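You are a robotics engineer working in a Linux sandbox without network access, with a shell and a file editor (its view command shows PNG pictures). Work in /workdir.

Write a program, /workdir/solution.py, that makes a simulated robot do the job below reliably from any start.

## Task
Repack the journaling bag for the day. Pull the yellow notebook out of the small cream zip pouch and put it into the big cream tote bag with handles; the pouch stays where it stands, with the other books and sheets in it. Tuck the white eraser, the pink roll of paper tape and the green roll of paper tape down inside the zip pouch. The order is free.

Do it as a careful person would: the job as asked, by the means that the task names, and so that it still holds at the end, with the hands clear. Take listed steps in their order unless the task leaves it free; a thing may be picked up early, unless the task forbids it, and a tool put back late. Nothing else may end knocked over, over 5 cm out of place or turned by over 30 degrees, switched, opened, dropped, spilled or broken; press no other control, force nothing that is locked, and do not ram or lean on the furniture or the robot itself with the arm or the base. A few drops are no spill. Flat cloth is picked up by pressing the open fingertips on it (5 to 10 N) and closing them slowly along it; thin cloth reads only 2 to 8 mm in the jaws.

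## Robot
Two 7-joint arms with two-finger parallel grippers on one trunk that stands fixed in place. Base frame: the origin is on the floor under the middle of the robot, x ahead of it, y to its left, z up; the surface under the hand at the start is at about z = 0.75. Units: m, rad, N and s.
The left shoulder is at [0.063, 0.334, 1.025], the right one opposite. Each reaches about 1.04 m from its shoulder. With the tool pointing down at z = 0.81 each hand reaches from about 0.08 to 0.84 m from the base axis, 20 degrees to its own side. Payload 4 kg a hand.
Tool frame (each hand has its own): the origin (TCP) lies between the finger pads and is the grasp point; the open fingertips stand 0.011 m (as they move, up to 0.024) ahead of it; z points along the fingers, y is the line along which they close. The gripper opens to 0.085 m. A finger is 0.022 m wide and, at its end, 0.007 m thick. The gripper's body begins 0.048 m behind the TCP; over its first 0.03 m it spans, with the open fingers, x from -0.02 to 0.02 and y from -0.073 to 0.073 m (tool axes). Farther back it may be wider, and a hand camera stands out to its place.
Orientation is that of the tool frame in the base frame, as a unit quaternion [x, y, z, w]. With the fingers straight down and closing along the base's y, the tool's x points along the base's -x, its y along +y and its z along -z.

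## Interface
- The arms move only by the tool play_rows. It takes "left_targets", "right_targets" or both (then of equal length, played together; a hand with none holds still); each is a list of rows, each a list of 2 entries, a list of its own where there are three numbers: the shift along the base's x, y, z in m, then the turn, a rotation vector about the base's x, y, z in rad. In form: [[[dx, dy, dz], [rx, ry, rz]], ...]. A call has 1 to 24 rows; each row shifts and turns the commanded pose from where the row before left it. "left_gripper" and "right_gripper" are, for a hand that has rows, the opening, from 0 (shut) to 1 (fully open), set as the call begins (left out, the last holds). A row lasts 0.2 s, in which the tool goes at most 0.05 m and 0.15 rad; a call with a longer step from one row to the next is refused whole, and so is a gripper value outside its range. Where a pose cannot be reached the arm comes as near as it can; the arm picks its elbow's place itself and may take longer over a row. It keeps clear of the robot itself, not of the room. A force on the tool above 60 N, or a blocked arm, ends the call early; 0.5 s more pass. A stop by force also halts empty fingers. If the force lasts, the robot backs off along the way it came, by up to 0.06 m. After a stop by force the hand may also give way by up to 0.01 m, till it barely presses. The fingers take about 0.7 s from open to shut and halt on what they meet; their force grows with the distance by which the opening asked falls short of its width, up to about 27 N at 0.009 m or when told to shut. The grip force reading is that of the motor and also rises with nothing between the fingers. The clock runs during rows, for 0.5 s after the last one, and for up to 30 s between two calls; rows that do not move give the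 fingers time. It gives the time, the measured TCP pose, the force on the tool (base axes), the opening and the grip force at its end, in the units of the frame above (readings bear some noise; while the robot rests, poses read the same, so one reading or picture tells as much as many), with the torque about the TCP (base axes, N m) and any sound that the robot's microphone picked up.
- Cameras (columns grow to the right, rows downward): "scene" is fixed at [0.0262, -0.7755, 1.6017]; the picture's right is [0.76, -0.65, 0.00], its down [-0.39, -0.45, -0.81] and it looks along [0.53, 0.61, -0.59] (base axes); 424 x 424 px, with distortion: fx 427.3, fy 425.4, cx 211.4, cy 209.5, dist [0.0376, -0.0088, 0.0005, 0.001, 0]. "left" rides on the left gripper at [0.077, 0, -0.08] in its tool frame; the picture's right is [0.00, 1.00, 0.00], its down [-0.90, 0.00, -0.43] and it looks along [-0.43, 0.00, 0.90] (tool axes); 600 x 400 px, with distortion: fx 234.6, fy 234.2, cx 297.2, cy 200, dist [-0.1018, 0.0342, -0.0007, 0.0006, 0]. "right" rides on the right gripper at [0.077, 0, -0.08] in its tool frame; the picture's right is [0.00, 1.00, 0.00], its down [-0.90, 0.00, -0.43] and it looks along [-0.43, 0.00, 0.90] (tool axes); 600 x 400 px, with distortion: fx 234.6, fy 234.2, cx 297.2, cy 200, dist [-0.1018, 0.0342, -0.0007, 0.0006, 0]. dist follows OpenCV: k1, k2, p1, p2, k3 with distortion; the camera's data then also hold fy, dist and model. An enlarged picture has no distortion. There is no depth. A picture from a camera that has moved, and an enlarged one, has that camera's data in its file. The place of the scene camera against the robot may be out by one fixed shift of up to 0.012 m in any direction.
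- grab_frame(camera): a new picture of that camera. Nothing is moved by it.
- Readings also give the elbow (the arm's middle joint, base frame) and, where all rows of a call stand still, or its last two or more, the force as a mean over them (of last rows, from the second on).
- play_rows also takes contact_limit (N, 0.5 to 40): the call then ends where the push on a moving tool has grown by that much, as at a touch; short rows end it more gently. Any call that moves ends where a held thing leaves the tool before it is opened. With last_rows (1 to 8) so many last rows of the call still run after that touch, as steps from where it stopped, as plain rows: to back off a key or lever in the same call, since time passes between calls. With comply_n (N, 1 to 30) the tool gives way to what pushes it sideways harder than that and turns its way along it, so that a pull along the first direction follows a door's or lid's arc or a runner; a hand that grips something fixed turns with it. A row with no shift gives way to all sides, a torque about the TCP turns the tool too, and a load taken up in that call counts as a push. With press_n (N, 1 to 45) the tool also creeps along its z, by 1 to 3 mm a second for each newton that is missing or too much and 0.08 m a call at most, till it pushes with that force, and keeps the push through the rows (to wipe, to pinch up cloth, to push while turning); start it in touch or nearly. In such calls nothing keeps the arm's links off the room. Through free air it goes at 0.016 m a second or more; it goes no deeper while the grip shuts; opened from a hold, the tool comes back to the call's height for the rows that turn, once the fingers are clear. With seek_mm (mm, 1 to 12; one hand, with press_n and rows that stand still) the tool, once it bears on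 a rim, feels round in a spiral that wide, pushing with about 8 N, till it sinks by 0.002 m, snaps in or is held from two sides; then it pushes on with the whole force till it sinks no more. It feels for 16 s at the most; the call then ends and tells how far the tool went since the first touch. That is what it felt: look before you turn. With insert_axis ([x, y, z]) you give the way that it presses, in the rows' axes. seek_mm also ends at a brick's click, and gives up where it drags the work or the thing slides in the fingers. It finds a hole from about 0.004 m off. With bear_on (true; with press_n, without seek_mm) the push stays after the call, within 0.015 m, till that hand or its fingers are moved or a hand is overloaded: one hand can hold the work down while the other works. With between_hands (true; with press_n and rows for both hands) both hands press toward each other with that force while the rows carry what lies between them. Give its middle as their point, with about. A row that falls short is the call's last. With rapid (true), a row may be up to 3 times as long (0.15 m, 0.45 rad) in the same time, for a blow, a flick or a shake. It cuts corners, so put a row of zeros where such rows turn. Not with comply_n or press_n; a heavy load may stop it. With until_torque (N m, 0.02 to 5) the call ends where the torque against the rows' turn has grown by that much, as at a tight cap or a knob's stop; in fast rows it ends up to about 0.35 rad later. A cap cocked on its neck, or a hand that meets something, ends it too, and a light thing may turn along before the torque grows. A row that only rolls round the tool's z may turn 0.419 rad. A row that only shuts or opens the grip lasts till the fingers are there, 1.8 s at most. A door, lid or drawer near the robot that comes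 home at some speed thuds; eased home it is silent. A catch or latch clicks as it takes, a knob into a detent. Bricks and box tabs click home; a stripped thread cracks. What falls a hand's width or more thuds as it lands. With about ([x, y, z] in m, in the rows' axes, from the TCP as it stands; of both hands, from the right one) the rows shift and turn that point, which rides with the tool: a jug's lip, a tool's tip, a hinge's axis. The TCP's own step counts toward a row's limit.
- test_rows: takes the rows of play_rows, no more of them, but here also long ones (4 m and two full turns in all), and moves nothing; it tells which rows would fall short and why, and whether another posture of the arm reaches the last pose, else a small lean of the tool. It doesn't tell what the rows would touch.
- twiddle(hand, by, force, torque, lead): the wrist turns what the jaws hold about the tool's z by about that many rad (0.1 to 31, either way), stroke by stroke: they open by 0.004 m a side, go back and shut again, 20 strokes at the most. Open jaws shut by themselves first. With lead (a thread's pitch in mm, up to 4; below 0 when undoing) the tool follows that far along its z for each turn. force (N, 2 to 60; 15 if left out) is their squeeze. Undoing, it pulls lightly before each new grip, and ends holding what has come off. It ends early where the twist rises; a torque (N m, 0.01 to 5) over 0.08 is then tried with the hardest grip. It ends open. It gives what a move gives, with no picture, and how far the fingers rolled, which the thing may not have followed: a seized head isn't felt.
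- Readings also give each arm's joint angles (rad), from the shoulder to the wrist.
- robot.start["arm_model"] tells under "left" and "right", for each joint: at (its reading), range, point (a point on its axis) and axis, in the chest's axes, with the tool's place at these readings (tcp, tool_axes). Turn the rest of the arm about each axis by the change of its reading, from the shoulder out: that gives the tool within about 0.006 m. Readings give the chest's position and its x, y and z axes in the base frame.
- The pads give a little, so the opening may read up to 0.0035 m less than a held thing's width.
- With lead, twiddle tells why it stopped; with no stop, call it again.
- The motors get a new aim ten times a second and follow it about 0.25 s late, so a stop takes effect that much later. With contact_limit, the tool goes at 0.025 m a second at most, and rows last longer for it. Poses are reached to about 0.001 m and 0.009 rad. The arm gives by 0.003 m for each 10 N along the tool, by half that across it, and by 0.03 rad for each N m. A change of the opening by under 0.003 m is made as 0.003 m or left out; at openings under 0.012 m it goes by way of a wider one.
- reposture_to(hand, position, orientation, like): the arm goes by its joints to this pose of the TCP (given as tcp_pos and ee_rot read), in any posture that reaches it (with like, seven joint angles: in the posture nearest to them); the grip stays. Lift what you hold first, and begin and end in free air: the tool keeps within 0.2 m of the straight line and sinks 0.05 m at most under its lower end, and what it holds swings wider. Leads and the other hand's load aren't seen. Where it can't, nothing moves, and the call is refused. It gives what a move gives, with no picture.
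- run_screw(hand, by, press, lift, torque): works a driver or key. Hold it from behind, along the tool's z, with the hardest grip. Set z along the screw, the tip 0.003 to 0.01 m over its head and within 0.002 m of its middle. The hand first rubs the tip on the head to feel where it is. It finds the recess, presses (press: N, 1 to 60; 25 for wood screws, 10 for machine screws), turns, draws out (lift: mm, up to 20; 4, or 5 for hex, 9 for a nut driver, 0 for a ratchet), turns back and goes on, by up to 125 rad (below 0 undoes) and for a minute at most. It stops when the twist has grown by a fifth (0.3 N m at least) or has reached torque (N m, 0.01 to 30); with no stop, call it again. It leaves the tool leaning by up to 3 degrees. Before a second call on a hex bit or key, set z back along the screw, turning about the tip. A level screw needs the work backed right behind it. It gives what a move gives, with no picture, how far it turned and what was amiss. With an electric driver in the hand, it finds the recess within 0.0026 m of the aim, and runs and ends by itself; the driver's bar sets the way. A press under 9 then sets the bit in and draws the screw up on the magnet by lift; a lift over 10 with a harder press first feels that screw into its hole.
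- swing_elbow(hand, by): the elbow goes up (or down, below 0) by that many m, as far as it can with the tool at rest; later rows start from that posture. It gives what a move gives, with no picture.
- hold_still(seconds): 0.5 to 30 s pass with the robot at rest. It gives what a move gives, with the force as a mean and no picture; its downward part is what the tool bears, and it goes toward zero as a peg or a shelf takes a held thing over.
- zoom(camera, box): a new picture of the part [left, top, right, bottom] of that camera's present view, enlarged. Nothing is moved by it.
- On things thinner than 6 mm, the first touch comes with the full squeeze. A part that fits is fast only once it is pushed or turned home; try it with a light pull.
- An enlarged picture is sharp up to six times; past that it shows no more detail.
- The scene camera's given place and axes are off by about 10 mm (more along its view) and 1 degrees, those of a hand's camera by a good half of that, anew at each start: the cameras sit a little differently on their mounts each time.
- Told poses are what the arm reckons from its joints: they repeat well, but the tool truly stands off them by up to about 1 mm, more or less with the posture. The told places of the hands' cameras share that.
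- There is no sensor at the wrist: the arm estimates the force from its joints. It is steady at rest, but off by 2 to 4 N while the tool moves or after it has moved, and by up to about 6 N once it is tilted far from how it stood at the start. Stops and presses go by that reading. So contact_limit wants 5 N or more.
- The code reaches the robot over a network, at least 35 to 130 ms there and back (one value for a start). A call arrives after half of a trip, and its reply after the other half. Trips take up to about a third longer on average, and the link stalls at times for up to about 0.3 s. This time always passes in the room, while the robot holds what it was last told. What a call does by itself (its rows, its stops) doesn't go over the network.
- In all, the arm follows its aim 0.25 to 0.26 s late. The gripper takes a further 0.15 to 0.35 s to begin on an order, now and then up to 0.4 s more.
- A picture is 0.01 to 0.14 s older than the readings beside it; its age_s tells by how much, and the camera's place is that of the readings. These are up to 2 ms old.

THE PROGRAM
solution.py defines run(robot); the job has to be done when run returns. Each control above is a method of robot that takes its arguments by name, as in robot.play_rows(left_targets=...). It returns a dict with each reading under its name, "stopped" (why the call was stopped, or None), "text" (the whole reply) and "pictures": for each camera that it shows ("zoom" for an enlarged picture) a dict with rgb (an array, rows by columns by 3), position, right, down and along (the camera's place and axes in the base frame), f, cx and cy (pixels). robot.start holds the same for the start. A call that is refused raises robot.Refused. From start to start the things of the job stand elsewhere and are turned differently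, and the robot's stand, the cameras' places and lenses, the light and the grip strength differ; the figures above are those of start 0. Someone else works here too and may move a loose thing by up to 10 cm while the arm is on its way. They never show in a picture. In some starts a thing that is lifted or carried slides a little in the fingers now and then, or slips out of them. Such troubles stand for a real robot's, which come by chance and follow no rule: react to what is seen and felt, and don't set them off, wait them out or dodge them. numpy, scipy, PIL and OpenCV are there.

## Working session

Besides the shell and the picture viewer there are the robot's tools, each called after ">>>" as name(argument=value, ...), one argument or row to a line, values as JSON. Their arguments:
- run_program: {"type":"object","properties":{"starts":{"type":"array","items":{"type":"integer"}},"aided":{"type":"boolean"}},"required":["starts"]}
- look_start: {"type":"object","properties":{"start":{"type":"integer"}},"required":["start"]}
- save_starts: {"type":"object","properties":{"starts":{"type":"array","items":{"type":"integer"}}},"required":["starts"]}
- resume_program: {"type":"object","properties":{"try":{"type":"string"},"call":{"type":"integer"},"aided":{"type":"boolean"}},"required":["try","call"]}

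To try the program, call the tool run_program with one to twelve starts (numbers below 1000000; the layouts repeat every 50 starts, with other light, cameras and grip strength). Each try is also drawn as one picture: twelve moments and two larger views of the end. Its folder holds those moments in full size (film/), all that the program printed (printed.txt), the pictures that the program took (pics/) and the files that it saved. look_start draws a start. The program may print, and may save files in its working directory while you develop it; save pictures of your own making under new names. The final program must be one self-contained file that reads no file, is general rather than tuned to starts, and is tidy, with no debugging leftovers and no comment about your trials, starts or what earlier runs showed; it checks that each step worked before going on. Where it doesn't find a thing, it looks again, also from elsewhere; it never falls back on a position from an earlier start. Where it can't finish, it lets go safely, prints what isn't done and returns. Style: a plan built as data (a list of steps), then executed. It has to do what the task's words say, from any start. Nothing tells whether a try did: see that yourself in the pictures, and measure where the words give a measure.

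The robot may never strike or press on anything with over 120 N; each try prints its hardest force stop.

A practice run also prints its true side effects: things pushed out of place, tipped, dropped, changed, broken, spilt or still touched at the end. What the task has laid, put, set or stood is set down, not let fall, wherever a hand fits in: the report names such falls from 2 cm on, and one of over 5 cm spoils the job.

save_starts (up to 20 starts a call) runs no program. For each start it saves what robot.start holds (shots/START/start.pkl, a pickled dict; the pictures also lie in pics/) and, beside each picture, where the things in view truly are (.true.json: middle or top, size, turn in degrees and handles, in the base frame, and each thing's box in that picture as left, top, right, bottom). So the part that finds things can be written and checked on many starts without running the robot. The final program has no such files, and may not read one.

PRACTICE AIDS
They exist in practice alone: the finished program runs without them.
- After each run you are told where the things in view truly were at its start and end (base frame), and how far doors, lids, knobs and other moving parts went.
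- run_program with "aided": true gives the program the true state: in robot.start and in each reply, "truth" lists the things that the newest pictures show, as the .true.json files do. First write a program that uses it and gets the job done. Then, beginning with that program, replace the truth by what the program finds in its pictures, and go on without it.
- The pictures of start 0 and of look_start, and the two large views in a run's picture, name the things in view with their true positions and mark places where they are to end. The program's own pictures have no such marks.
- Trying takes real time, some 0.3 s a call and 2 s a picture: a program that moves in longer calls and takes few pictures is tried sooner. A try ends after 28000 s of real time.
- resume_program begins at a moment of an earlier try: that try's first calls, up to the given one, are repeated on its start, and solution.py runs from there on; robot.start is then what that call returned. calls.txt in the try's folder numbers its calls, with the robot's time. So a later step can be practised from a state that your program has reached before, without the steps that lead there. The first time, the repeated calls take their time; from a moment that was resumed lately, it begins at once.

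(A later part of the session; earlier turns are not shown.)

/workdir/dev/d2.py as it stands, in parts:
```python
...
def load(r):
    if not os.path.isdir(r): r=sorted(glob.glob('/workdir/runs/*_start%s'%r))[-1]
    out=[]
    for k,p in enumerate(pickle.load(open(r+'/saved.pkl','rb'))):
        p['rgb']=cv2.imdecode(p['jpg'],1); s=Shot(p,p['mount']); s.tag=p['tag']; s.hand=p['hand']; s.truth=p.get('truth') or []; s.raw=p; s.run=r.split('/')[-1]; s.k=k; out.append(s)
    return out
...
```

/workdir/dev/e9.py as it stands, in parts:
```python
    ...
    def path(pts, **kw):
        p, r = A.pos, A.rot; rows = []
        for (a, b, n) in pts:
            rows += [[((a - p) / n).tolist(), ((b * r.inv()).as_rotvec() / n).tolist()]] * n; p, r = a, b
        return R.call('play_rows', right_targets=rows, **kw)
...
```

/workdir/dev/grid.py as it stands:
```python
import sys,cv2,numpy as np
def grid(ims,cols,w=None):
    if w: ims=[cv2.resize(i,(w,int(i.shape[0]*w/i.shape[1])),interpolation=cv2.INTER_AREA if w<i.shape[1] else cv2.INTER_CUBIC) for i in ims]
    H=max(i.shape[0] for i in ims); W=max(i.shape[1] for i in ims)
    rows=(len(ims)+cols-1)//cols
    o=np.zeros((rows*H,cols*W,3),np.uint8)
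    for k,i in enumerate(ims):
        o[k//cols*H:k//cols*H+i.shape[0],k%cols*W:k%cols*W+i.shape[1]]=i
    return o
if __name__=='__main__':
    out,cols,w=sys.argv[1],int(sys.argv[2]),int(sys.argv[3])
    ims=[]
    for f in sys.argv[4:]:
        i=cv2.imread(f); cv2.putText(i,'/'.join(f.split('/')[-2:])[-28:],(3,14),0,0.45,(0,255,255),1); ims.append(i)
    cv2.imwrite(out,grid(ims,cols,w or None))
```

```bash
cd /workdir/dev; cat job.py; cat dbg.py; cat d2.py
```

```text
# ---------------------------------------------------------------- the job

PICK_PITCH = rad(50)
SLOT_SHIFTS = {PINK_ROLL: -0.032, GREEN_ROLL: 0.018, ERASER: -0.007}
# The notebook's way into the tote: its lower edge across the gap, that edge's height over the desk, and its least lean.
INTO_TOTE = [(-0.012, 0.215, 28), (-0.007, 0.12, 25), (-0.003, 0.09, 23), (0.001, 0.03, 20), (0, 0.015, 20)]


@dataclass(eq=False)
class Grasp:
    """A way to take a thing. Its lead, in the tool frame, is the edge that goes first into the bag.

    A small thing goes into the pouch from one side (1 or -1), at a shift along it. With side 0 it is only brought nearer.
    """
    model: Model
    arm: Arm
    pose: Pose
    width: float
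    lead: np.ndarray
    side: int = 0
    shift: float = 0.0
    cost: float = 0.0


def side_grasps(model, arm, item, pitch):
    """Grasps on the sides of a flat item. The slanted ones leave its far part free."""
    if model.period:
        ways = [(item.yaw + quarter * np.pi / 2, *np.roll(item.size[:2], quarter)) for quarter in range(4)]
    else:
        ways = [(heading, *item.size[:2]) for heading in rad(np.arange(0, 360, 15))]
    for heading, length, width in ways:
        inset = length / 2 - min(0.016, length / 4) if model.period else 0
        back = (0.0126 + inset) * np.sin(pitch) / np.sin(PICK_PITCH)
        height = TIP_AHEAD * np.cos(pitch) + TIP_HALF_WIDTH * np.sin(pitch)
        pose = Pose(raised_to(item.top - toward(heading) * back, DESK + height), heading, pitch)
        lead = pose.local(raised_to(item.top + toward(heading) * length / 2, DESK))
        yield Grasp(model, arm, pose, width, lead, cost=0.25 * (width > length))


def at_slot(grasp, slot, across, height, tilt):
    """The pose that holds an item on edge with its lead at the slot, tilted back by some degrees."""
    heading = slot.yaw + grasp.side * np.pi / 2
    place = slot.top + toward(heading) * across + UP * height
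    return Pose.putting(grasp.lead, place, heading, PICK_PITCH + rad(tilt - 90))


def book_grasp(arm, book, pitch):
    """A pinch on the strip by which the notebook stands above its neighbours."""
    along = toward(wrap(book.yaw, np.pi))
    corner = book.top - UP * 0.0085 - along * (0.011 - 0.008 * min(1, pitch / rad(15)))
    pose = Pose.putting([-TIP_HALF_WIDTH, 0, TIP_AHEAD], corner, bearing(along), pitch)
    return Grasp(NOTEBOOK, arm, pose, book.size[1], pose.local(raised_to(book.top, DESK)), cost=(pitch / rad(20)) ** 2)


def way_into_tote(grasp, planner):
    """Poses that slide the held notebook down in front of the tote's books, and its last lean. None if out of reach."""
    arm = grasp.arm
    inward = toward(wrap(planner.yaw - np.pi / 2, np.pi))
    heading = bearing(inward) - arm.side * np.pi / 2
    way = []
    for across, height, least in INTO_TOTE:
        place = raised_to(planner.top + inward * (across - 0.054) - toward(heading) * 0.008, DESK + height)
        for lean in rad(np.arange(least, 50)):
            rot = Rotation.from_euler('ZXY', [heading, arm.side * lean, -grasp.pose.pitch]) * FINGERS_DOWN
            pose = Pose.of(place - rot.apply(grasp.lead), rot)
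            if arm.stretch(pose) < FARTHEST_WRIST:
                break
        else:
            return None
        way.append(pose)
    return way, lean


class Job:
    def __init__(self, robot):
        self.robot = robot
        readings = dict(robot.start)
        self.arms = [Arm(robot, hand, readings) for hand in ('left', 'right')]
        self.places = {}
        self.clutter = None
        self.held = None

    # Moving about

    @property
    def bags(self):
        pouch, planner = self.places[POUCH], self.places[PLANNER]
        inward = toward(wrap(planner.yaw - np.pi / 2, np.pi))
        tote = Thing(raised_to(planner.top - inward * 0.045, DESK + 0.21), planner.yaw, np.array([0.28, 0.27, 0.21]))
        return [replace(pouch, top=pouch.top + UP * 0.005), tote]

    def loose(self, but=None):
        return [self.places[model] for model in SLOT_SHIFTS if model in self.places and model is not but]

    def route(self, start, goal):
        """Up, across and down to the goal, as low as clears the bags."""
        arm = self.arm
        spheres = np.vstack([HAND, [*self.held.lead, 0.02]]) if self.held else HAND
        for height in (0.93, 0.97, 1.01, 1.05, 1.1):
            way = [arm.eased(pose.at_height(max(height, pose.pos[2]))) for pose in (start, goal)]
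            if min(clearance(pose, self.bags, spheres) for pose in arm.between(way, 0.04, 0.2)) > 0.035:
                break
        return way + [goal]

    def travel(self, goal, **options):
        self.arm.go(self.route(self.arm.pose, goal), **options)

    def use(self, arm):
        if arm is not self.arm:
            self.travel(self.arm.rest)
            self.arm = arm

    # Looking

    def survey_shots(self, arm):
        y = arm.side * 0.32
        poses = [Pose(np.array([0.45, y, 1.12]), np.sign(arm.read('joint angles')[6]) * np.pi / 2),
                 Pose(np.array([0.5, y, 1.2]), 0, rad(28)),
                 Pose(np.array([0.66, 0.8 * y, 1.17]), -0.2 * arm.side, rad(48))]
        shots = []
        for pose in poses:
            arm.go([pose])
            shots.append(arm.look())
        arm.go([arm.rest])
        return shots

    def note(self, models, shots):
        for model in models:
            fits = [fit for shot in shots for fit in scan(shot, model, shot.place + [0.1, 0, 0], 1.2)]
            if fits:
                self.places[model] = max(fits, key=lambda fit: fit[0])[1]

    def survey(self):
        shots = []
        for arm in self.arms:
            own = [Shot(self.robot.start['pictures'][arm.hand], arm.mount), *self.survey_shots(arm)]
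            calibrate(own)
            shots += own
        self.note([POUCH, PLANNER, *SLOT_SHIFTS], shots)
        self.clutter = Clutter(shots, self.loose())
        for model in (POUCH, PLANNER):
            if model not in self.places:
                raise Trouble(f'the {model.name} is not in sight')

    def sight(self, model, shot, cell=0.001):
        thing = locate(shot, model, self.places[model], cell)
        if thing is None:
            raise Trouble(f'the {model.name} is not where it was')
        self.places[model] = thing
        return thing

    def look_into_tote(self):
        planner = self.places[PLANNER]
        self.travel(self.arm.view(planner.top - [0.07, 0, 0], 0.32), opening=FULL_OPENING)
        shot = self.arm.look()
        self.sight(PLANNER, shot)
        return shot

    def look_into_pouch(self):
        self.travel(self.arm.view(self.places[POUCH].top, 0.2), opening=FULL_OPENING)
        shot = self.arm.look()
        self.sight(POUCH, shot)
        return shot

    # The notebook

    def choose_book_grasp(self, arms, book):
        options = []
        for arm, pitch in product(arms, rad(np.arange(0, 40, 5))):
            grasp = book_grasp(arm, book, pitch)
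            way = way_into_tote(grasp, self.places[PLANNER])
            if way and arm.stretch(grasp.pose.moved(UP * 0.142)) < FARTHEST_WRIST:
                options.append(replace(grasp, cost=grasp.cost + ((way[1] - rad(20)) / rad(7)) ** 2))
        if not options:
            raise Trouble('no arm reaches both the pouch and the tote')
        return min(options, key=lambda grasp: grasp.cost)

    def pull_notebook(self, model):
        pouch = self.places[POUCH]
        guess = Thing(raised_to(pouch.top, model.level), pouch.yaw, model.size)
        self.use(self.choose_book_grasp(self.arms, guess).arm)
        self.look_into_tote()
        shot = self.look_into_pouch()
        book = refine(shot, model, self.places[POUCH], 0.0005)
        if book is None:
            raise Trouble('the yellow notebook is not in the pouch')
        self.places[model] = book
        arm, grasp = self.arm, self.choose_book_grasp([self.arm], book)
        arm.go([grasp.pose.moved(UP * 0.06), grasp.pose.moved(UP * 0.02)], opening=0.024)
        arm.settle(grasp.pose.moved(UP * 0.02))
        arm.look()
        arm.follow([grasp.pose.moved(-UP * 0.006)], step=0.003, contact_limit=5)
        if arm.pose.pos[2] > grasp.pose.pos[2] + 0.003:
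            raise Trouble('the fingers did not get down beside the notebook')
        arm.go([arm.pose.moved(UP * 0.001)])
        arm.grip(0)
        self.hold(grasp)
        start = arm.pose.moved(UP * 0.005 - toward(grasp.pose.heading) * 0.007)
        arm.go([start], step=0.004)
        arm.go([start.moved(UP * 0.04)], step=0.01)
        arm.go([start.moved(UP * 0.137)], step=0.025)
        self.check_hold()
        arm.look()

    def hold(self, grasp):
        self.held = replace(grasp, pose=self.arm.pose, lead=self.arm.pose.local(grasp.pose.point(grasp.lead)))
        self.check_hold()

    def check_hold(self):
        if not -0.005 < self.arm.opening - self.held.width < 0.004:
            raise Trouble(f'the {self.held.model.name} is not in the fingers')

    def stow_notebook(self, model):
        arm = self.arm
        way, _ = way_into_tote(self.held, self.places[PLANNER])
        above = arm.eased(arm.pose.moved(UP * 0.07 - toward(arm.pose.heading) * 0.03))
        arm.go([above, way[0]], step=0.025, turn=0.1)
        self.check_hold()
        arm.look()
        arm.go(way[1:2], step=0.015)
        arm.follow(way[2:], step=0.005, contact_limit=12)
        self.check_hold()
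        if arm.pose.point(self.held.lead)[2] > DESK + 0.03:
            raise Trouble('the notebook met something on its way down')
        arm.grip(0.026)
        self.held = None
        back = arm.pose.moved(arm.pose.rot.apply([0, 0, -0.03]))
        arm.follow([back], step=0.008)
        arm.go([back.moved([-0.06, 0, 0.15])], step=0.025, opening=FULL_OPENING)

    def confirm_notebook(self, model):
        shot = self.look_into_tote()
        planner = self.places[PLANNER]
        inward = toward(wrap(planner.yaw - np.pi / 2, np.pi))
        fits = scan(shot, model, planner.top - inward * 0.06, 0.24)
        if not any(-0.11 < (thing.top - planner.top) @ inward < -0.035 for _, thing in fits):
            raise Trouble('the yellow notebook does not show in the tote')

    # The small things

    def slot(self, shift):
        pouch = self.places[POUCH]
        return replace(pouch, top=raised_to(pouch.top + pouch.along * shift, BOOK_TOPS))

    def awkwardness(self, grasp):
        """How cramped a grasp is for the arm and among the things on the desk. Infinite if it cannot be made."""
        arm, pose = grasp.arm, grasp.pose
        room = min(clearance(pose.moved(UP * rise), self.bags) for rise in (0, 0.05))
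        stretch, twist = arm.stretch(pose), abs(arm.twist(pose))
        if room < 0.008 or not NEAREST_WRIST < stretch < FARTHEST_WRIST - 0.003 or twist > 2.7:
            return np.inf
        behind = np.linspace(-0.03 - 0.1 * np.sin(pose.pitch), 0.025, 14)
        under = np.stack(np.meshgrid(behind, np.linspace(-0.06, 0.06, 13)), -1)
        ground = pose.pos + under @ [toward(pose.heading), toward(pose.heading + np.pi / 2)]
        return (2 * self.clutter.share(ground) + 15 * max(0, 0.05 - room) + 100 * max(0, 0.012 - clearance(pose, self.loose(grasp.model)))
                + 5 * max(0, 0.4 - stretch, stretch - 0.68) + 0.3 * max(0, twist - 1.6))

    def grasp_options(self, model):
        for arm, pitch in product(self.arms, (PICK_PITCH, PICK_PITCH / 2, 0)):
            for grasp in side_grasps(model, arm, self.places[model], pitch):
                cost = grasp.cost + self.awkwardness(grasp) + 0.4 * (arm is not self.arm)
                if cost == np.inf:
                    continue
                yield replace(grasp, cost=cost + 1.5 + 0.2 * abs(arm.twist(grasp.pose)))
                if pitch != PICK_PITCH:
                    continue
                for side, shift in product((1, -1), np.arange(SLOT_SHIFTS[model], grasp.width / 2 - 0.054, -0.012)):
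                    option = replace(grasp, side=side, shift=shift)
                    goals = [at_slot(option, self.slot(shift), 0, *stage) for stage in ((0.02, 25), (0, 0))]
                    stretch = max(map(arm.stretch, goals))
                    if stretch < FARTHEST_WRIST:
                        turn = abs(arm.twist(grasp.pose) - arm.twist(goals[0]))
                        yield replace(option, cost=cost + 0.2 * turn + 5 * max(0, stretch - 0.68) + 10 * (SLOT_SHIFTS[model] - shift))

    def choose_grasp(self, model):
        for grasp in sorted(self.grasp_options(model), key=lambda grasp: grasp.cost)[:30]:
            self.use(grasp.arm)
            way = self.route(self.arm.pose, grasp.pose)
            if grasp.side:
                way += self.route(grasp.pose, at_slot(grasp, self.slot(grasp.shift), 0, 0, 0))
            if self.arm.can_follow(way):
                return grasp
        raise Trouble(f'no arm can take the {model.name}')

    def search_desk(self, model):
        self.places.pop(model, None)
        self.travel(self.arm.rest, opening=FULL_OPENING)
        self.note([model], [shot for arm in self.arms for shot in self.survey_shots(arm)])
        if model not in self.places:
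            raise Trouble(f'the {model.name} is not in sight')

    def take(self, model):
        if model not in self.places:
            self.search_desk(model)
        for _ in range(4):
            grasp, expected = self.choose_grasp(model), self.places[model]
            arm, hover = self.arm, grasp.arm.eased(grasp.pose.moved(UP * 0.06))
            opening = min(grasp.width + 0.024, FULL_OPENING)
            if arm.is_at(hover, 0.04, 0.6):
                arm.go([hover], opening=opening)
            else:
                self.travel(hover, opening=opening)
            item = locate(arm.look(), model, expected)
            if item is None:
                self.search_desk(model)
                continue
            self.places[model] = item
            if np.linalg.norm(item.top - expected.top) < 0.012 and abs(wrap(item.yaw - expected.yaw, np.pi)) < 0.2:
                break
        else:
            raise Trouble(f'the {model.name} does not stay in its place')
        nearest = min(side_grasps(model, arm, item, grasp.pose.pitch), key=lambda other: abs(wrap(other.pose.heading - grasp.pose.heading)))
        grasp = replace(grasp, pose=nearest.pose, lead=nearest.lead)
        arm.go([grasp.pose.moved(UP * 0.04), grasp.pose.moved(UP * 0.02)], step=0.02)
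        arm.follow([grasp.pose], step=0.005, contact_limit=8)
        if arm.pose.pos[2] > grasp.pose.pos[2] + 0.004:
            raise Trouble(f'the fingers did not get down beside the {model.name}')
        arm.grip(grasp.width - 0.012)
        self.hold(grasp)
        arm.look()

    def bring_nearer(self):
        """Sets the held thing down on a free spot that both arms reach."""
        arm, grasp = self.arm, self.held
        middle = np.array([0.45, 0, grasp.pose.pos[2]])
        spots = Grid(middle, 0, 0.24, 0.36, 0.03).points.reshape(-1, 3)

        def cost(pose):
            crowding = max(0, 0.15 - min(thing.distance(pose.pos) for thing in self.bags + self.loose(grasp.model)))
            return self.awkwardness(replace(grasp, pose=pose)) + 10 * crowding + 2 * np.linalg.norm(pose.pos - middle)

        pose = min((replace(grasp.pose, pos=spot, heading=bearing(spot - arm.shoulder)) for spot in spots), key=cost)
        self.travel(pose.moved(UP * 0.02), step=0.03, turn=0.12)
        self.check_hold()
        arm.follow([pose.moved(UP * 0.0005)], step=0.004, contact_limit=6)
        arm.grip(min(grasp.width + 0.02, FULL_OPENING))
        self.held = None
        item = self.places[grasp.model]
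        self.places[grasp.model] = Thing(pose.point(grasp.pose.local(item.top)), item.yaw + pose.heading - grasp.pose.heading, item.size)
        arm.go([pose.moved(UP * 0.06)], step=0.02)

    def pick(self, model):
        for _ in range(3):
            self.take(model)
            if self.held.side:
                return
            self.bring_nearer()
        raise Trouble(f'no arm can take the {model.name} to the pouch')

    def tuck(self, model):
        arm, grasp = self.arm, self.held
        pouch = self.places[POUCH]
        view = Pose.putting(CAMERA, pouch.top + UP * 0.175, pouch.yaw + grasp.side * np.pi / 2)
        self.travel(arm.eased(view, CAMERA), step=0.03, turn=0.12)
        self.check_hold()
        shot = arm.look()
        slot = slot_in(shot, self.sight(POUCH, shot), grasp.shift)
        arm.go([at_slot(grasp, slot, -0.002, 0.035, 25)], step=0.02, turn=0.1)
        middle = -model.size[2] / 2
        for offset in (0, 0.003, -0.003, 0.006, -0.006):
            over = at_slot(grasp, slot, offset - 0.002, 0.005, 25)
            arm.go([over], step=0.01)
            arm.settle(over)
            way = [(-0.002, -0.004, 25), (middle - 0.002, -0.004, 25), (middle - 0.002, -0.007, 8), (middle, -0.009, 0), (middle, -0.05, 0)]
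            arm.follow([at_slot(grasp, slot, offset + across, *rest) for across, *rest in way], step=0.003, turn=0.06, contact_limit=5)
            self.check_hold()
            depth = BOOK_TOPS - arm.pose.point(grasp.lead)[2]
            self.inserted(slot, depth)
            if depth > 0.006:
                break
            arm.go([arm.pose.moved(UP * 0.012)], step=0.006)
        else:
            raise Trouble(f'the {model.name} does not go in between the books')
        arm.grip(min(grasp.width + 0.01, FULL_OPENING))
        self.held = None
        arm.go([arm.pose.moved(UP * 0.05)], step=0.015)
        self.tucked = slot
        del self.places[model]

    def inserted(self, slot, depth):
        pass

    def press_down(self, model):
        """Presses the shut fingertips down to the books' tops, so that nothing is left standing out of the gap."""
        arm, slot = self.arm, self.tucked
        heading, pitch = arm.pose.heading, arm.pose.pitch
        tip = [TIP_HALF_WIDTH, 0, TIP_AHEAD]
        down = Pose.putting(tip, slot.top + UP * 0.003, heading, pitch)
        arm.go([down.moved(UP * 0.05)], step=0.015, opening=0)
        arm.grip(0, 2)
        arm.follow([down], step=0.005, contact_limit=6)
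        reached = arm.is_at(down, 0.004)
        arm.go([down.moved(UP * 0.06)], step=0.02)
        if not reached:
            raise Trouble(f'the {model.name} stands out of the pouch')

    def withdraw(self):
        self.look_into_pouch()
        self.travel(self.arm.rest)

    def let_go(self):
        arm = self.arm
        self.held = None
        arm.grip(min(arm.opening + 0.012, FULL_OPENING))
        arm.follow([arm.eased(arm.pose.moved(UP * 0.06))], step=0.015)


@dataclass
class Step:
    aim: str
    actions: list
    things: tuple = ()


PLAN = [
    Step('find the bags', [Job.survey]),
    Step('move the yellow notebook into the tote', [Job.pull_notebook, Job.stow_notebook, Job.confirm_notebook], (NOTEBOOK,)),
    *[Step(f'tuck the {model.name} into the pouch', [Job.pick, Job.tuck, Job.press_down], (model,)) for model in SLOT_SHIFTS],
    Step('bring the hands clear', [Job.withdraw]),
]


def run(robot):
    job = Job(robot)
    for step in PLAN:
        for attempt in range(3):
            try:
                for action in step.actions:
                    action(job, *step.things)
                break
            except (Trouble, robot.Refused) as trouble:
                print(f'{step.aim}: {trouble}')
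                job.let_go()
        else:
            print(f'NOT DONE: {step.aim}')


# ================= development logging (not part of the final program)
import pickle, sys, time as _time
np.set_printoptions(precision=1, suppress=True, linewidth=200)
_S = dict(saved=[], stack=[], log=open('log.txt', 'w'), truth={}, job=None, ref=None)
def L(*a):
    j = _S['job']
    print('%6.1f' % j.arm.readings['time'], *a, file=_S['log'], flush=True)
_NAMES = {'pink roll': 'washi tape roll', 'green roll': 'washi tape roll', 'eraser': 'eraser', 'pouch': 'canvas zip pouch', 'yellow notebook': 'yellow notebook', 'tote': 'canvas tote bag'}
def _true(arm, model, near):
    c = [t for t in arm.readings.get('truth') or [] if t['name'] == _NAMES[model.name]]
    return min(c, key=lambda t: np.linalg.norm(np.subtract(t['centre'], near))) if c else None
_look = Arm.look
def look(self):
    shot = _look(self)
    j = _S['job']; tag = _S['stack'][-1] if _S['stack'] else ''
    p = self.readings['pictures'][self.hand]
    _S['saved'].append(dict({k: v for k, v in p.items() if k != 'rgb'}, jpg=cv2.imencode('.jpg', p['rgb'], [1, 97])[1], tag=tag, hand=self.hand, truth=self.readings.get('truth'), pos=self.read('tcp_pos'), quat=self.read('ee_rot'),
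                            opening=self.opening, mount=self.mount, time=self.readings['time'], held=j.held and dict(name=j.held.model.name, pose=(j.held.pose.pos, j.held.pose.heading, j.held.pose.pitch, j.held.pose.roll), lead=j.held.lead, width=j.held.width)))
    msg = ''
    if j.held:
        t = _true(self, j.held.model, self.pose.pos)
        if t:
            loc = self.pose.local(np.array(t['centre']))
            if _S['ref'] is None or _S['ref'][0] is not j.held.pose: _S['ref'] = (j.held.pose, loc)
            msg = 'inhand %s tilt %s yaw %s' % ((loc - _S['ref'][1]) * 1e3, t.get('tilt'), t.get('yaw'))
    L('  look', len(_S['saved']) - 1, tag, self.hand, 'w %.1f' % (self.opening * 1e3), msg)
    return shot
Arm.look = look
_call = Arm.call
def call(self, control, **a):
    r = _call(self, control, **a)
    if r.get('stopped') and 'contact_limit' not in a or r.get('stopped') and 'touch' not in str(r['stopped']) and 'contact' not in str(r['stopped']): L('  STOPPED', r['stopped'], self.pose.pos * 1e3)
    for line in r['text'].split('\n'):
        if 'out of reach' in line or 'sound' in line.lower() or 'heard' in line: L('  TEXT', line[:200])
    return r
Arm.call = call
_locate = locate
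def locate(shot, model, near, *a, **k):
    th = _locate(shot, model, near, *a, **k)
    t = _true(_S['job'].arm, model, near.top if th is None else th.top)
    L('  locate', model.name, None if th is None else 'at %s moved %s' % (th.top[:2] * 1e3, (th.top - near.top)[:2] * 1e3), '' if t is None else ('true %s' % t['centre'] if th is None else 'err %s' % ((th.top - t['centre'])[:2] * 1e3)))
    return th
_slot_in = slot_in
def slot_in(shot, pouch, shift):
    s = _slot_in(shot, pouch, shift)
    L('  slot centre %.1f width %.1f shift %.0f' % ((s.top - pouch.top) @ pouch.across * 1e3, s.size[1] * 1e3, shift * 1e3))
    return s
def _wrap(name):
    f = getattr(Job, name)
    def g(self, *a, **k):
        _S['job'] = self; _S['stack'].append(name)
        if name in _LOUD: L(name, *[x.name for x in a if isinstance(x, Model)])
        try:
            r = f(self, *a, **k)
            if isinstance(r, Grasp): L('  grasp', r.arm.hand, 'head %.0f pitch %.0f side %d width %.0f cost %.2f' % (np.degrees(r.pose.heading), np.degrees(r.pose.pitch), r.side, r.width * 1e3, r.cost))
            if name == 'hold': L('  hold w %.1f dz %.1f' % (self.arm.opening * 1e3, (self.arm.pose.pos - a[0].pose.pos)[2] * 1e3))
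            return r
        except Exception as e:
            if not hasattr(e, 'logged'): L('  TROUBLE in', name, repr(e)[:300], 'w %.1f' % (self.arm.opening * 1e3), self.arm.pose.pos * 1e3, np.array(self.arm.read('joint angles'))); e.logged = 1
            raise
        finally:
            _S['stack'].pop()
    setattr(Job, name, g)
    return f, g
_QUIET = {'route', 'travel', 'loose', 'slot', 'awkwardness', 'grasp_options', 'inserted', 'sight', 'note', 'use', 'check_hold'}
_LOUD = {n for n, f in vars(Job).items() if callable(f) and not n.startswith('_')} - _QUIET - {'hold', 'choose_grasp', 'choose_book_grasp', 'look_into_tote', 'look_into_pouch', 'survey_shots', 'pick'}
_map = dict(_wrap(n) for n, f in list(vars(Job).items()) if callable(f) and not n.startswith('_') and n not in _QUIET)
for _step in PLAN: _step.actions = [_map.get(f, f) for f in _step.actions]
def inserted(self, slot, depth): L('  inserted depth %.1f pitch %.0f w %.1f' % (depth * 1e3, np.degrees(self.arm.pose.pitch), self.arm.opening * 1e3))
Job.inserted = inserted
_run = run
def run(robot):
    try:
        _run(robot)
    finally:
        L('end')
        pickle.dump(_S['saved'], open('saved.pkl', 'wb'))
import sys,pickle,os,glob; sys.path.insert(0,'/workdir/dev')
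from lib import *
from grid import grid as G
np.set_printoptions(precision=2,suppress=True,linewidth=180)
def load(r):
    if not os.path.isdir(r): r=sorted(glob.glob('/workdir/runs/*_start%s'%r))[-1]
    out=[]
    for k,p in enumerate(pickle.load(open(r+'/saved.pkl','rb'))):
        p['rgb']=cv2.imdecode(p['jpg'],1); s=Shot(p,p['mount']); s.tag=p['tag']; s.hand=p['hand']; s.truth=p.get('truth') or []; s.raw=p; s.run=r.split('/')[-1]; s.k=k; out.append(s)
    return out
def true(shots,name):
    for s in shots:
        for t in s.truth:
            if t['name']==name: return t
def bgr(f): return np.ascontiguousarray(np.clip(f,0,255).astype(np.uint8)[::-1,::-1,::-1])
def label(i,t): cv2.putText(i,t,(3,16),0,0.55,(0,255,255),1); return i
def pic(s): return label(np.ascontiguousarray(s.rgb[...,::-1]),f'{s.run} {s.k} {s.tag}')
if __name__=='__main__':
    ims=[]
    for a in sys.argv[2:]:
        r,ks=a.split(':'); S=load(r); ims+=[pic(S[int(k)]) for k in ks.split(',')]
    cv2.imwrite('/workdir/v/a.png',G(ims,int(sys.argv[1])))
```

```bash
cd /workdir/dev; cat x1.py; ls ../runs; cat ../runs/020_start202/log.txt | head -30; cat ../runs/020_start208/log.txt; python d2.py 2 202:7,8 208:7,8,9,10
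```

```text
def run(robot):
    R = dict(robot.start); arm = Arm(robot, 'right', R)
    p0 = arm.pose; al = toward(p0.heading); ac = toward(p0.heading + np.pi / 2)
    c = raised_to(p0.pos, 0.9)
    arm.go([Pose(c, p0.heading)], opening=0); arm.grip(0)
    def touch(tag, xy, z0, z1):
        arm.go([Pose(raised_to(xy, z0), p0.heading)], step=0.01)
        arm.follow([Pose(raised_to(xy, z1), p0.heading)], step=0.001, contact_limit=3)
        a = arm.pose.pos[2]; arm.call('hold_still', seconds=0.5)
        print(tag, 'z %.4f %.4f' % (a, arm.pose.pos[2]), R['right_wrist_force'], 'w', arm.opening)
        arm.go([Pose(raised_to(xy, 0.9), p0.heading)], step=0.01)
    touch('notebook', c, 0.895, 0.875)
    touch('notebook+40', c + al * 0.04, 0.895, 0.875)
    touch('memo', c + ac * 0.0155, 0.895, 0.87)
    touch('grey', c - ac * 0.015, 0.895, 0.87)
    arm.go([Pose(raised_to(c, 0.95), p0.heading), Pose(raised_to(c + ac * 0.16, 0.95), p0.heading)])
    touch('desk', c + ac * 0.16, 0.785, 0.765)
    T = {t['name']: t for t in robot.start['truth']}
    for n in ('yellow notebook', 'yellow notebook cover', 'white memo book', 'white memo book cover', 'grey notebook', 'grey notebook cover', 'black sticker album'): print(T.get(n))
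002_start1
005_start0
006_start0
007_start0
008_start0
009_start0
010_start0
011_start0
012_start0
013_start0
014_start0
015_start0
016_start0
016_start11
016_start31
016_start35
017_start0
017_start11
018_start0
018_start11
018_start35
018_start4
019_start101
019_start102
019_start107
019_start108
019_start109
019_start113
019_start115
019_start131
019_start133
019_start134
019_start143
019_start147
020_start201
020_start202
020_start208
020_start212
020_start213
020_start246
021_start202
022_start202
023_start202
024_start202
   0.0 survey
   9.7   look 0 survey_shots left w 85.2 
  14.2   look 1 survey_shots left w 85.2 
  16.9   look 2 survey_shots left w 85.2 
  28.1   look 3 survey_shots right w 85.2 
  32.4   look 4 survey_shots right w 85.2 
  35.1   look 5 survey_shots right w 85.2 
  37.8 pull_notebook yellow notebook
  37.8   grasp right head -7 pitch 5 side 0 width 13 cost 0.57
  74.8   look 6 look_into_tote right w 85.2 
  74.8   locate tote at [973.3 -71. ] moved [2.5 1.5] err [5.3 5. ]
  78.9   look 7 look_into_pouch right w 85.2 
  78.9   locate pouch at [ 670.9 -255. ] moved [0. 0.] err [-0.1 -0. ]
  78.9   grasp right head -8 pitch 5 side 0 width 13 cost 0.57
  82.5   look 8 pull_notebook right w 24.0 
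  85.2   STOPPED stopped in row 9 (right hand): the force on the tool changed by as much as was asked; the commanded pose now lies on the row's line, as far along as the tool got [ 676.4 -253.8  879.6]
  87.4   STOPPED stopped in row 3 (right hand): the held thing left the tool; the commanded pose is now the measured one [ 675.9 -254.3  881.1]
  87.4   TROUBLE in hold Trouble('the yellow notebook is not in the fingers') w 0.0 [ 675.9 -254.3  881.1] [ 0.3  0.8  0.2  1.2 -0.2  1.1 -0.2]
  87.4 let_go
  90.8 pull_notebook yellow notebook
  90.8   grasp right head -7 pitch 5 side 0 width 13 cost 0.57
  94.7   look 9 look_into_tote right w 85.2 
  94.7   locate tote at [973.3 -71. ] moved [0. 0.] err [5.3 5. ]
  98.9   look 10 look_into_pouch right w 85.2 
  98.9   locate pouch None true [0.684, -0.175, 0.779]
  98.9   TROUBLE in look_into_pouch Trouble('the pouch is not where it was') w 85.2 [ 636.3 -259.1  969.1] [ 0.2  0.4  0.1  1.7 -0.1  0.6  0.1]
  98.9 let_go
 102.4 pull_notebook yellow notebook
 102.4   grasp right head -7 pitch 5 side 0 width 13 cost 0.57
 106.3   look 11 look_into_tote right w 85.2 
   0.0 survey
   9.8   look 0 survey_shots left w 85.3 
  14.5   look 1 survey_shots left w 85.3 
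  17.4   look 2 survey_shots left w 85.3 
  29.4   look 3 survey_shots right w 85.3 
  33.9   look 4 survey_shots right w 85.3 
  36.8   look 5 survey_shots right w 85.3 
  39.5 pull_notebook yellow notebook
  39.5   grasp left head -7 pitch 15 side 0 width 13 cost 0.58
  75.2   look 6 look_into_tote left w 85.3 
  75.2   locate tote at [972.  130.9] moved [ 1.  -2.5] err [4.  6.9]
  79.8   look 7 look_into_pouch left w 85.3 
  79.8   locate pouch at [671.6 -54. ] moved [-1.6  1.4] err [0.6 1. ]
  79.8   grasp left head -8 pitch 15 side 0 width 13 cost 0.64
  83.5   look 8 pull_notebook left w 24.1 
  86.2   STOPPED stopped in row 9 (left hand): the force on the tool changed by as much as was asked; the commanded pose now lies on the row's line, as far along as the tool got [679.6 -53.4 880.9]
  88.9   hold w 13.3 dz -0.4
  94.4   look 9 pull_notebook left w 13.3 inhand [0. 0. 0.] tilt 91 yaw 87.0
  94.4 stow_notebook yellow notebook
 102.3   look 10 stow_notebook left w 13.3 inhand [-0.2 -1.2  0.1] tilt 61 yaw -179.0
 115.1 confirm_notebook yellow notebook
 120.3   look 11 look_into_tote left w 85.3 
 120.3   locate tote at [972.  130.9] moved [0. 0.] err [5.  6.9]
 120.3 take pink roll
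 120.3   grasp left head 15 pitch 50 side 1 width 42 cost 0.89
 126.1   look 12 take left w 66.0 
 126.1   locate pink roll at [ 638.6 -159.2] moved [0.6 2. ] err [0.6 0.8]
 130.9   hold w 41.5 dz 0.4
 132.0   look 13 take left w 41.5 inhand [0. 0. 0.] tilt 0 yaw 9.0
 132.0 tuck pink roll
 138.3   look 14 tuck left w 41.5 inhand [-0.2 -0.5  0.5] tilt 59 yaw 45.0
 138.3   locate pouch at [672.6 -54.1] moved [ 1.  -0.1] err [1.6 0.9]
 138.3   slot centre 1.2 width 15.2 shift -32
 146.5   STOPPED stopped in row 18 (left hand): the force on the tool changed by as much as was asked; the commanded pose now lies on the row's line, as far along as the tool got [642.9 -31.9 879.1]
 146.5   inserted depth 9.6 pitch -40 w 41.5
 149.8 press_down pink roll
 156.2 take green roll
 156.2   grasp left head 315 pitch 50 side 1 width 42 cost 1.03
 164.6   look 15 take left w 66.0 
 164.6   locate green roll at [765.7 329.7] moved [ 1.2 -0.6] err [-1.3 -0.3]
 169.7   hold w 41.5 dz 0.0
 170.8   look 16 take left w 41.5 inhand [0. 0. 0.] tilt 0 yaw 15.0
 170.8 tuck green roll
 180.5   look 17 tuck left w 41.5 inhand [-1.5  1.   0.8] tilt 59 yaw 146.0
 180.5   locate pouch at [672.1 -54.3] moved [-0.5 -0.2] err [1.1 0.7]
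 180.5   slot centre 1.4 width 15.6 shift 6
 188.9   STOPPED stopped in row 17 (left hand): the force on the tool changed by as much as was asked; the commanded pose now lies on the row's line, as far along as the tool got [680.  -37.5 879.2]
 188.9   inserted depth 9.5 pitch -40 w 41.5
 192.1 press_down green roll
 198.6 take eraser
 198.6   grasp left head 55 pitch 50 side 1 width 22 cost 0.46
 204.5   look 18 take left w 45.6 
 204.5   locate eraser at [318.2  13.7] moved [0.6 0.8] err [0.2 0.7]
 209.4   hold w 22.4 dz 0.5
 210.5   look 19 take left w 22.4 inhand [0. 0. 0.] tilt 0 yaw -125.0
 210.5 tuck eraser
 217.2   look 20 tuck left w 22.1 inhand [0.4 0.2 0.6] tilt 59 yaw -126.0
 217.2   locate pouch at [672.1 -54.3] moved [0. 0.] err [1.1 0.7]
 217.2   slot centre 1.4 width 14.8 shift -7
 229.4   STOPPED stopped in row 3 (left hand): the force on the tool changed by as much as was asked; the commanded pose now lies on the row's line, as far along as the tool got [668.6 -33.5 880.3]
 229.4   inserted depth 33.6 pitch -40 w 22.1
 232.7 press_down eraser
 239.2 withdraw
 246.0   look 21 look_into_pouch left w 85.3 
 246.0   locate pouch at [670.7 -53.5] moved [-1.4  0.9] err [-0.3  1.5]
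 251.2 endTraceback (most recent call last):
  File "/workdir/dev/d2.py", line 21, in <module>
    r,ks=a.split(':'); S=load(r); ims+=[pic(S[int(k)]) for k in ks.split(',')]
                         ~~~~^^^
  File "/workdir/dev/d2.py", line 8, in load
    for k,p in enumerate(pickle.load(open(r+'/saved.pkl','rb'))):
                                     ~~~~^^^^^^^^^^^^^^^^^^^^^
FileNotFoundError: [Errno 2] No such file or directory: '/workdir/runs/024_start202/saved.pkl'
```

View /workdir/v/a.png

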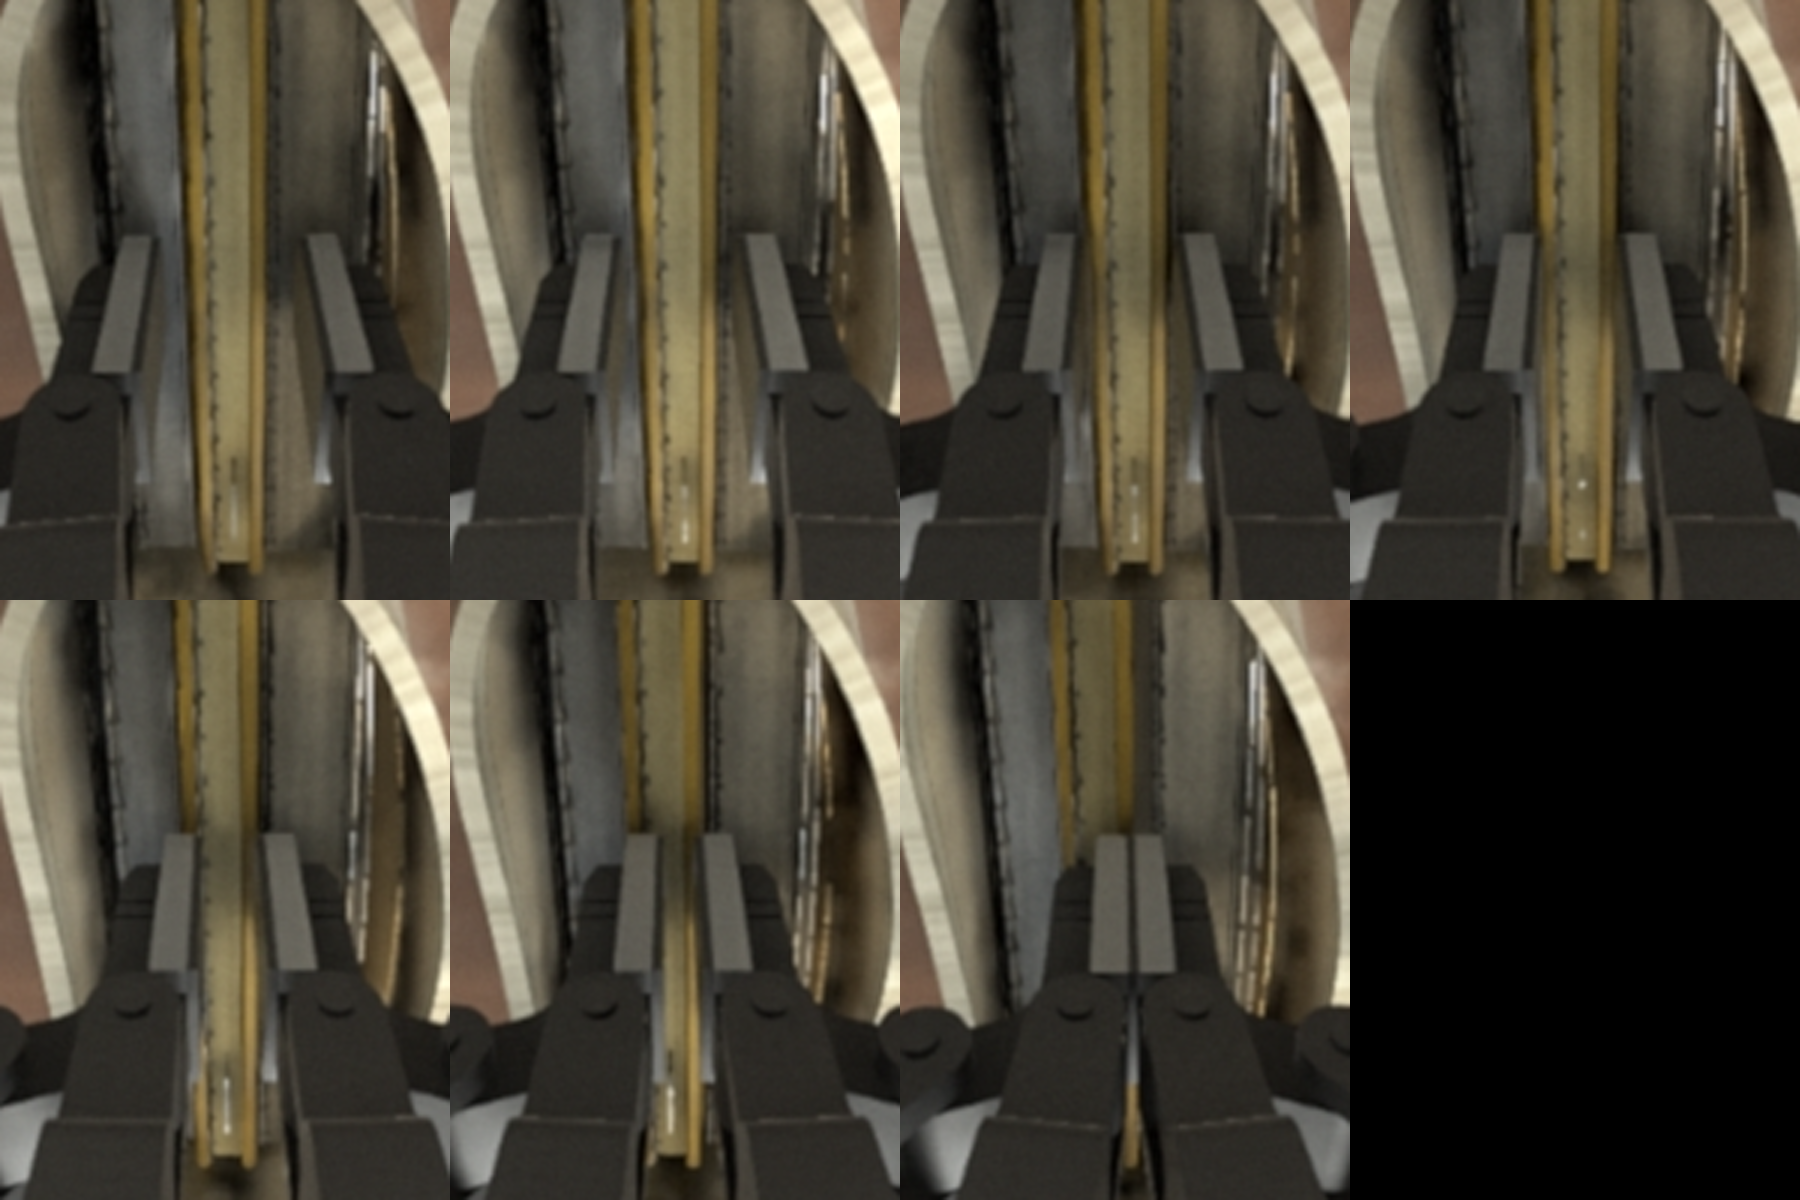

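```bash
cd /workdir/dev; cat ../runs/024_start202/printed.txt | cut -c1-400; cat ../runs/020_start246/log.txt | sed -n 8,40p | cut -c1-220; python - <<'E'
import sys; sys.path.insert(0,'.')
from d2 import *
S=load('/workdir/runs/020_start208')
for t in S[7].truth:
    if abs(t['centre'][0]-0.671)<0.12 and abs(t['centre'][1]+0.055)<0.06: print(t)
E
python d2.py 2 /workdir/runs/020_start208:7,8,9,10,14,21
```

```text
notebook z 0.8828 0.8829 [-0.6, 0.0, 2.5] w 0.0
notebook+40 z 0.8827 0.8828 [-0.4, 0.0, 0.5] w 0.0
memo z 0.8786 0.8786 [0.1, -0.1, 2.8] w 0.0
grey z 0.8778 0.8780 [-0.3, 1.5, 1.5] w 0.0
desk z 0.7738 0.7738 [0.8, -0.1, 1.9] w 0.0
{'name': 'yellow notebook', 'centre': [0.677, -0.256, 0.808], 'size': [0.114, 0.156, 0.01], 'yaw': 82.0, 'tilt': 90, 'foot_top_z': [0.751, 0.865]}
{'name': 'yellow notebook cover', 'centre': [0.678, -0.249, 0.807], 'handles': [[0.678, -0.249, 0.857]], 'moves': 'turns', 'axis': [-0.99, 0.13, 0.0], 'pivot': [0.678, -0.25, 0.754], 'now': 0.0, 'shut_open': [0.0, 180.0]}
{'name': 'white memo book', 'centre': [0.679, -0.24, 0.803], 'size': [0.104, 0.146, 0.011], 'yaw': -89.0, 'tilt': 90, 'foot_top_z': [0.751, 0.855]}
{'name': 'white memo book cover', 'centre': [0.68, -0.233, 0.804], 'handles': [[0.68, -0.234, 0.853]], 'moves': 'turns', 'axis': [-0.99, 0.14, 0.0], 'pivot': [0.679, -0.233, 0.752], 'now': -0.0, 'shut_open': [0.0, 180.0]}
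None
{'name': 'grey notebook cover', 'centre': [0.671, -0.262, 0.803], 'handles': [[0.672, -0.261, 0.852]], 'moves': 'turns', 'axis': [-0.99, 0.13, 0.0], 'pivot': [0.671, -0.262, 0.752], 'now': -0.0, 'shut_open': [0.0, 180.0]}
None
  38.5 pull_notebook yellow notebook
  38.5   grasp left head -7 pitch 15 side 0 width 13 cost 0.58
  73.9   look 6 look_into_tote left w 85.1 
  73.9   locate tote at [972.7 130.4] moved [2.5 1. ] err [4.7 6.4]
  78.2   look 7 look_into_pouch left w 85.1 
  78.2   locate pouch at [670.4 -54.6] moved [-2.4  1. ] err [-0.6  0.4]
  78.2   grasp left head -8 pitch 15 side 0 width 13 cost 0.64
  83.2   look 8 pull_notebook left w 23.5 
  85.9   STOPPED stopped in row 9 (left hand): the force on the tool changed by as much as was asked; the commanded pose now lies on the row's line, as far along as the tool got [676.6 -54.  880.8]
  88.5   hold w 13.2 dz -0.9
  92.7   STOPPED stopped in row 4 (left hand): the held thing left the tool; the commanded pose is now the measured one [ 669.   -52.8 1023.2]
  92.7   TEXT heard: thud
  92.7   TROUBLE in pull_notebook Trouble('the left arm was stopped: stopped in row 4 (left hand): the held thing left the tool; the commanded pose is now the measured one') w 0.0 [ 669.   -52.8 1023.2] [ 0.7  0.9  0.4  
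  92.7 let_go
  96.0 pull_notebook yellow notebook
  96.0   grasp left head -7 pitch 15 side 0 width 13 cost 0.64
 100.7   look 9 look_into_tote left w 85.1 
 100.7   locate tote at [972.8 129.4] moved [ 0. -1.] err [4.8 5.4]
 104.8   look 10 look_into_pouch left w 85.1 
 104.8   locate pouch at [671.3 -55.8] moved [ 0.9 -1.1] err [0.3 0.2]
 104.8   grasp left head -7 pitch 15 side 0 width 13 cost 0.64
 110.0   look 11 pull_notebook left w 24.1 
 113.0   STOPPED stopped in row 9 (left hand): the force on the tool changed by as much as was asked; the commanded pose now lies on the row's line, as far along as the tool got [667.3 -53.9 880.7]
 115.8   hold w 13.2 dz -0.7
 121.0   look 12 pull_notebook left w 13.7 inhand [0. 0. 0.] tilt 90 yaw -177.0
 121.0 stow_notebook yellow notebook
 128.6   look 13 stow_notebook left w 13.2 inhand [-1.4  2.2  0.8] tilt 62 yaw 177.0
 141.0 confirm_notebook yellow notebook
 146.0   look 14 look_into_tote left w 85.1 
 146.0   locate tote at [972.7 130.4] moved [-0.  1.] err [5.7 6.4]
 146.0 take pink roll
 146.0   grasp left head 15 pitch 50 side 1 width 42 cost 0.50
 152.7   look 15 take left w 66.1 
{'name': 'yellow notebook', 'centre': [0.677, -0.056, 0.808], 'size': [0.114, 0.156, 0.01], 'yaw': 82.0, 'tilt': 90, 'foot_top_z': [0.751, 0.865]}
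{'name': 'canvas zip pouch', 'centre': [0.671, -0.055, 0.808], 'corners': [[0.759, -0.035, 0.75], [0.592, -0.013, 0.75], [0.583, -0.076, 0.751], [0.751, -0.099, 0.75]], 'top_z': 0.878}
{'name': 'zip pull', 'centre': [0.759, -0.078, 0.877], 'handles': [[0.759, -0.079, 0.877]], 'moves': 'turns', 'axis': [0.95, -0.29, 0.05], 'pivot': [0.763, -0.064, 0.879], 'now': -5.7, 'shut_open': [0.0, 25.0]}
{'name': 'pouch zip slider', 'centre': [0.763, -0.064, 0.875], 'size': [0.011, 0.009, 0.005], 'yaw': 169.0, 'tilt': 4, 'foot_top_z': [0.873, 0.878]}
{'name': 'key ring', 'centre': [0.757, -0.092, 0.868], 'moves': 'turns', 'axis': [1.0, 0.05, 0.05], 'pivot': [0.756, -0.088, 0.876], 'now': -2.6, 'shut_open': [0.0, 120.0]}
{'name': 'yellow notebook cover', 'centre': [0.678, -0.049, 0.807], 'handles': [[0.678, -0.049, 0.857]], 'moves': 'turns', 'axis': [-0.99, 0.13, 0.0], 'pivot': [0.678, -0.05, 0.754], 'now': 0.0, 'shut_open': [0.0, 180.0]}
{'name': 'sticker sheet', 'centre': [0.663, -0.079, 0.807], 'corners': [[0.72, -0.085, 0.862], [0.606, -0.069, 0.862], [0.605, -0.073, 0.751], [0.72, -0.089, 0.751]], 'top_z': 0.862, 'own_corners': [[0.605, -0.073, 0.751], [0.72, -0.089, 0.751], [0.72, -0.085, 0.862], [0.606, -0.069, 0.862]], 'lies_open': 0.1}
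{'name': 'kraft card', 'centre': [0.666, -0.081, 0.807], 'corners': [[0.711, -0.085, 0.863], [0.622, -0.073, 0.863], [0.621, -0.077, 0.751], [0.711, -0.089, 0.751]], 'top_z': 0.863, 'own_corners': [[0.621, -0.077, 0.751], [0.711, -0.089, 0.751], [0.711, -0.085, 0.863], [0.622, -0.073, 0.863]], 'lies_open': 0.11}
{'name': 'white memo book cover', 'centre': [0.68, -0.033, 0.804], 'handles': [[0.68, -0.033, 0.853]], 'moves': 'turns', 'axis': [-0.99, 0.14, 0.0], 'pivot': [0.68, -0.033, 0.752], 'now': -0.0, 'shut_open': [0.0, 180.0]}
{'name': 'sticker sheet', 'centre': [0.663, -0.078, 0.805], 'corners': [[0.724, -0.085, 0.859], [0.603, -0.069, 0.859], [0.602, -0.071, 0.751], [0.723, -0.087, 0.751]], 'top_z': 0.859, 'own_corners': [[0.602, -0.071, 0.751], [0.723, -0.087, 0.751], [0.724, -0.085, 0.859], [0.603, -0.069, 0.859]], 'lies_open': 0.1}
{'name': 'white memo book', 'centre': [0.679, -0.039, 0.803], 'size': [0.104, 0.146, 0.011], 'yaw': -89.0, 'tilt': 90, 'foot_top_z': [0.751, 0.855]}
{'name': 'grey notebook cover', 'centre': [0.671, -0.062, 0.803], 'handles': [[0.672, -0.061, 0.852]], 'moves': 'turns', 'axis': [-0.99, 0.13, 0.0], 'pivot': [0.671, -0.062, 0.752], 'now': -0.0, 'shut_open': [0.0, 180.0]}
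```

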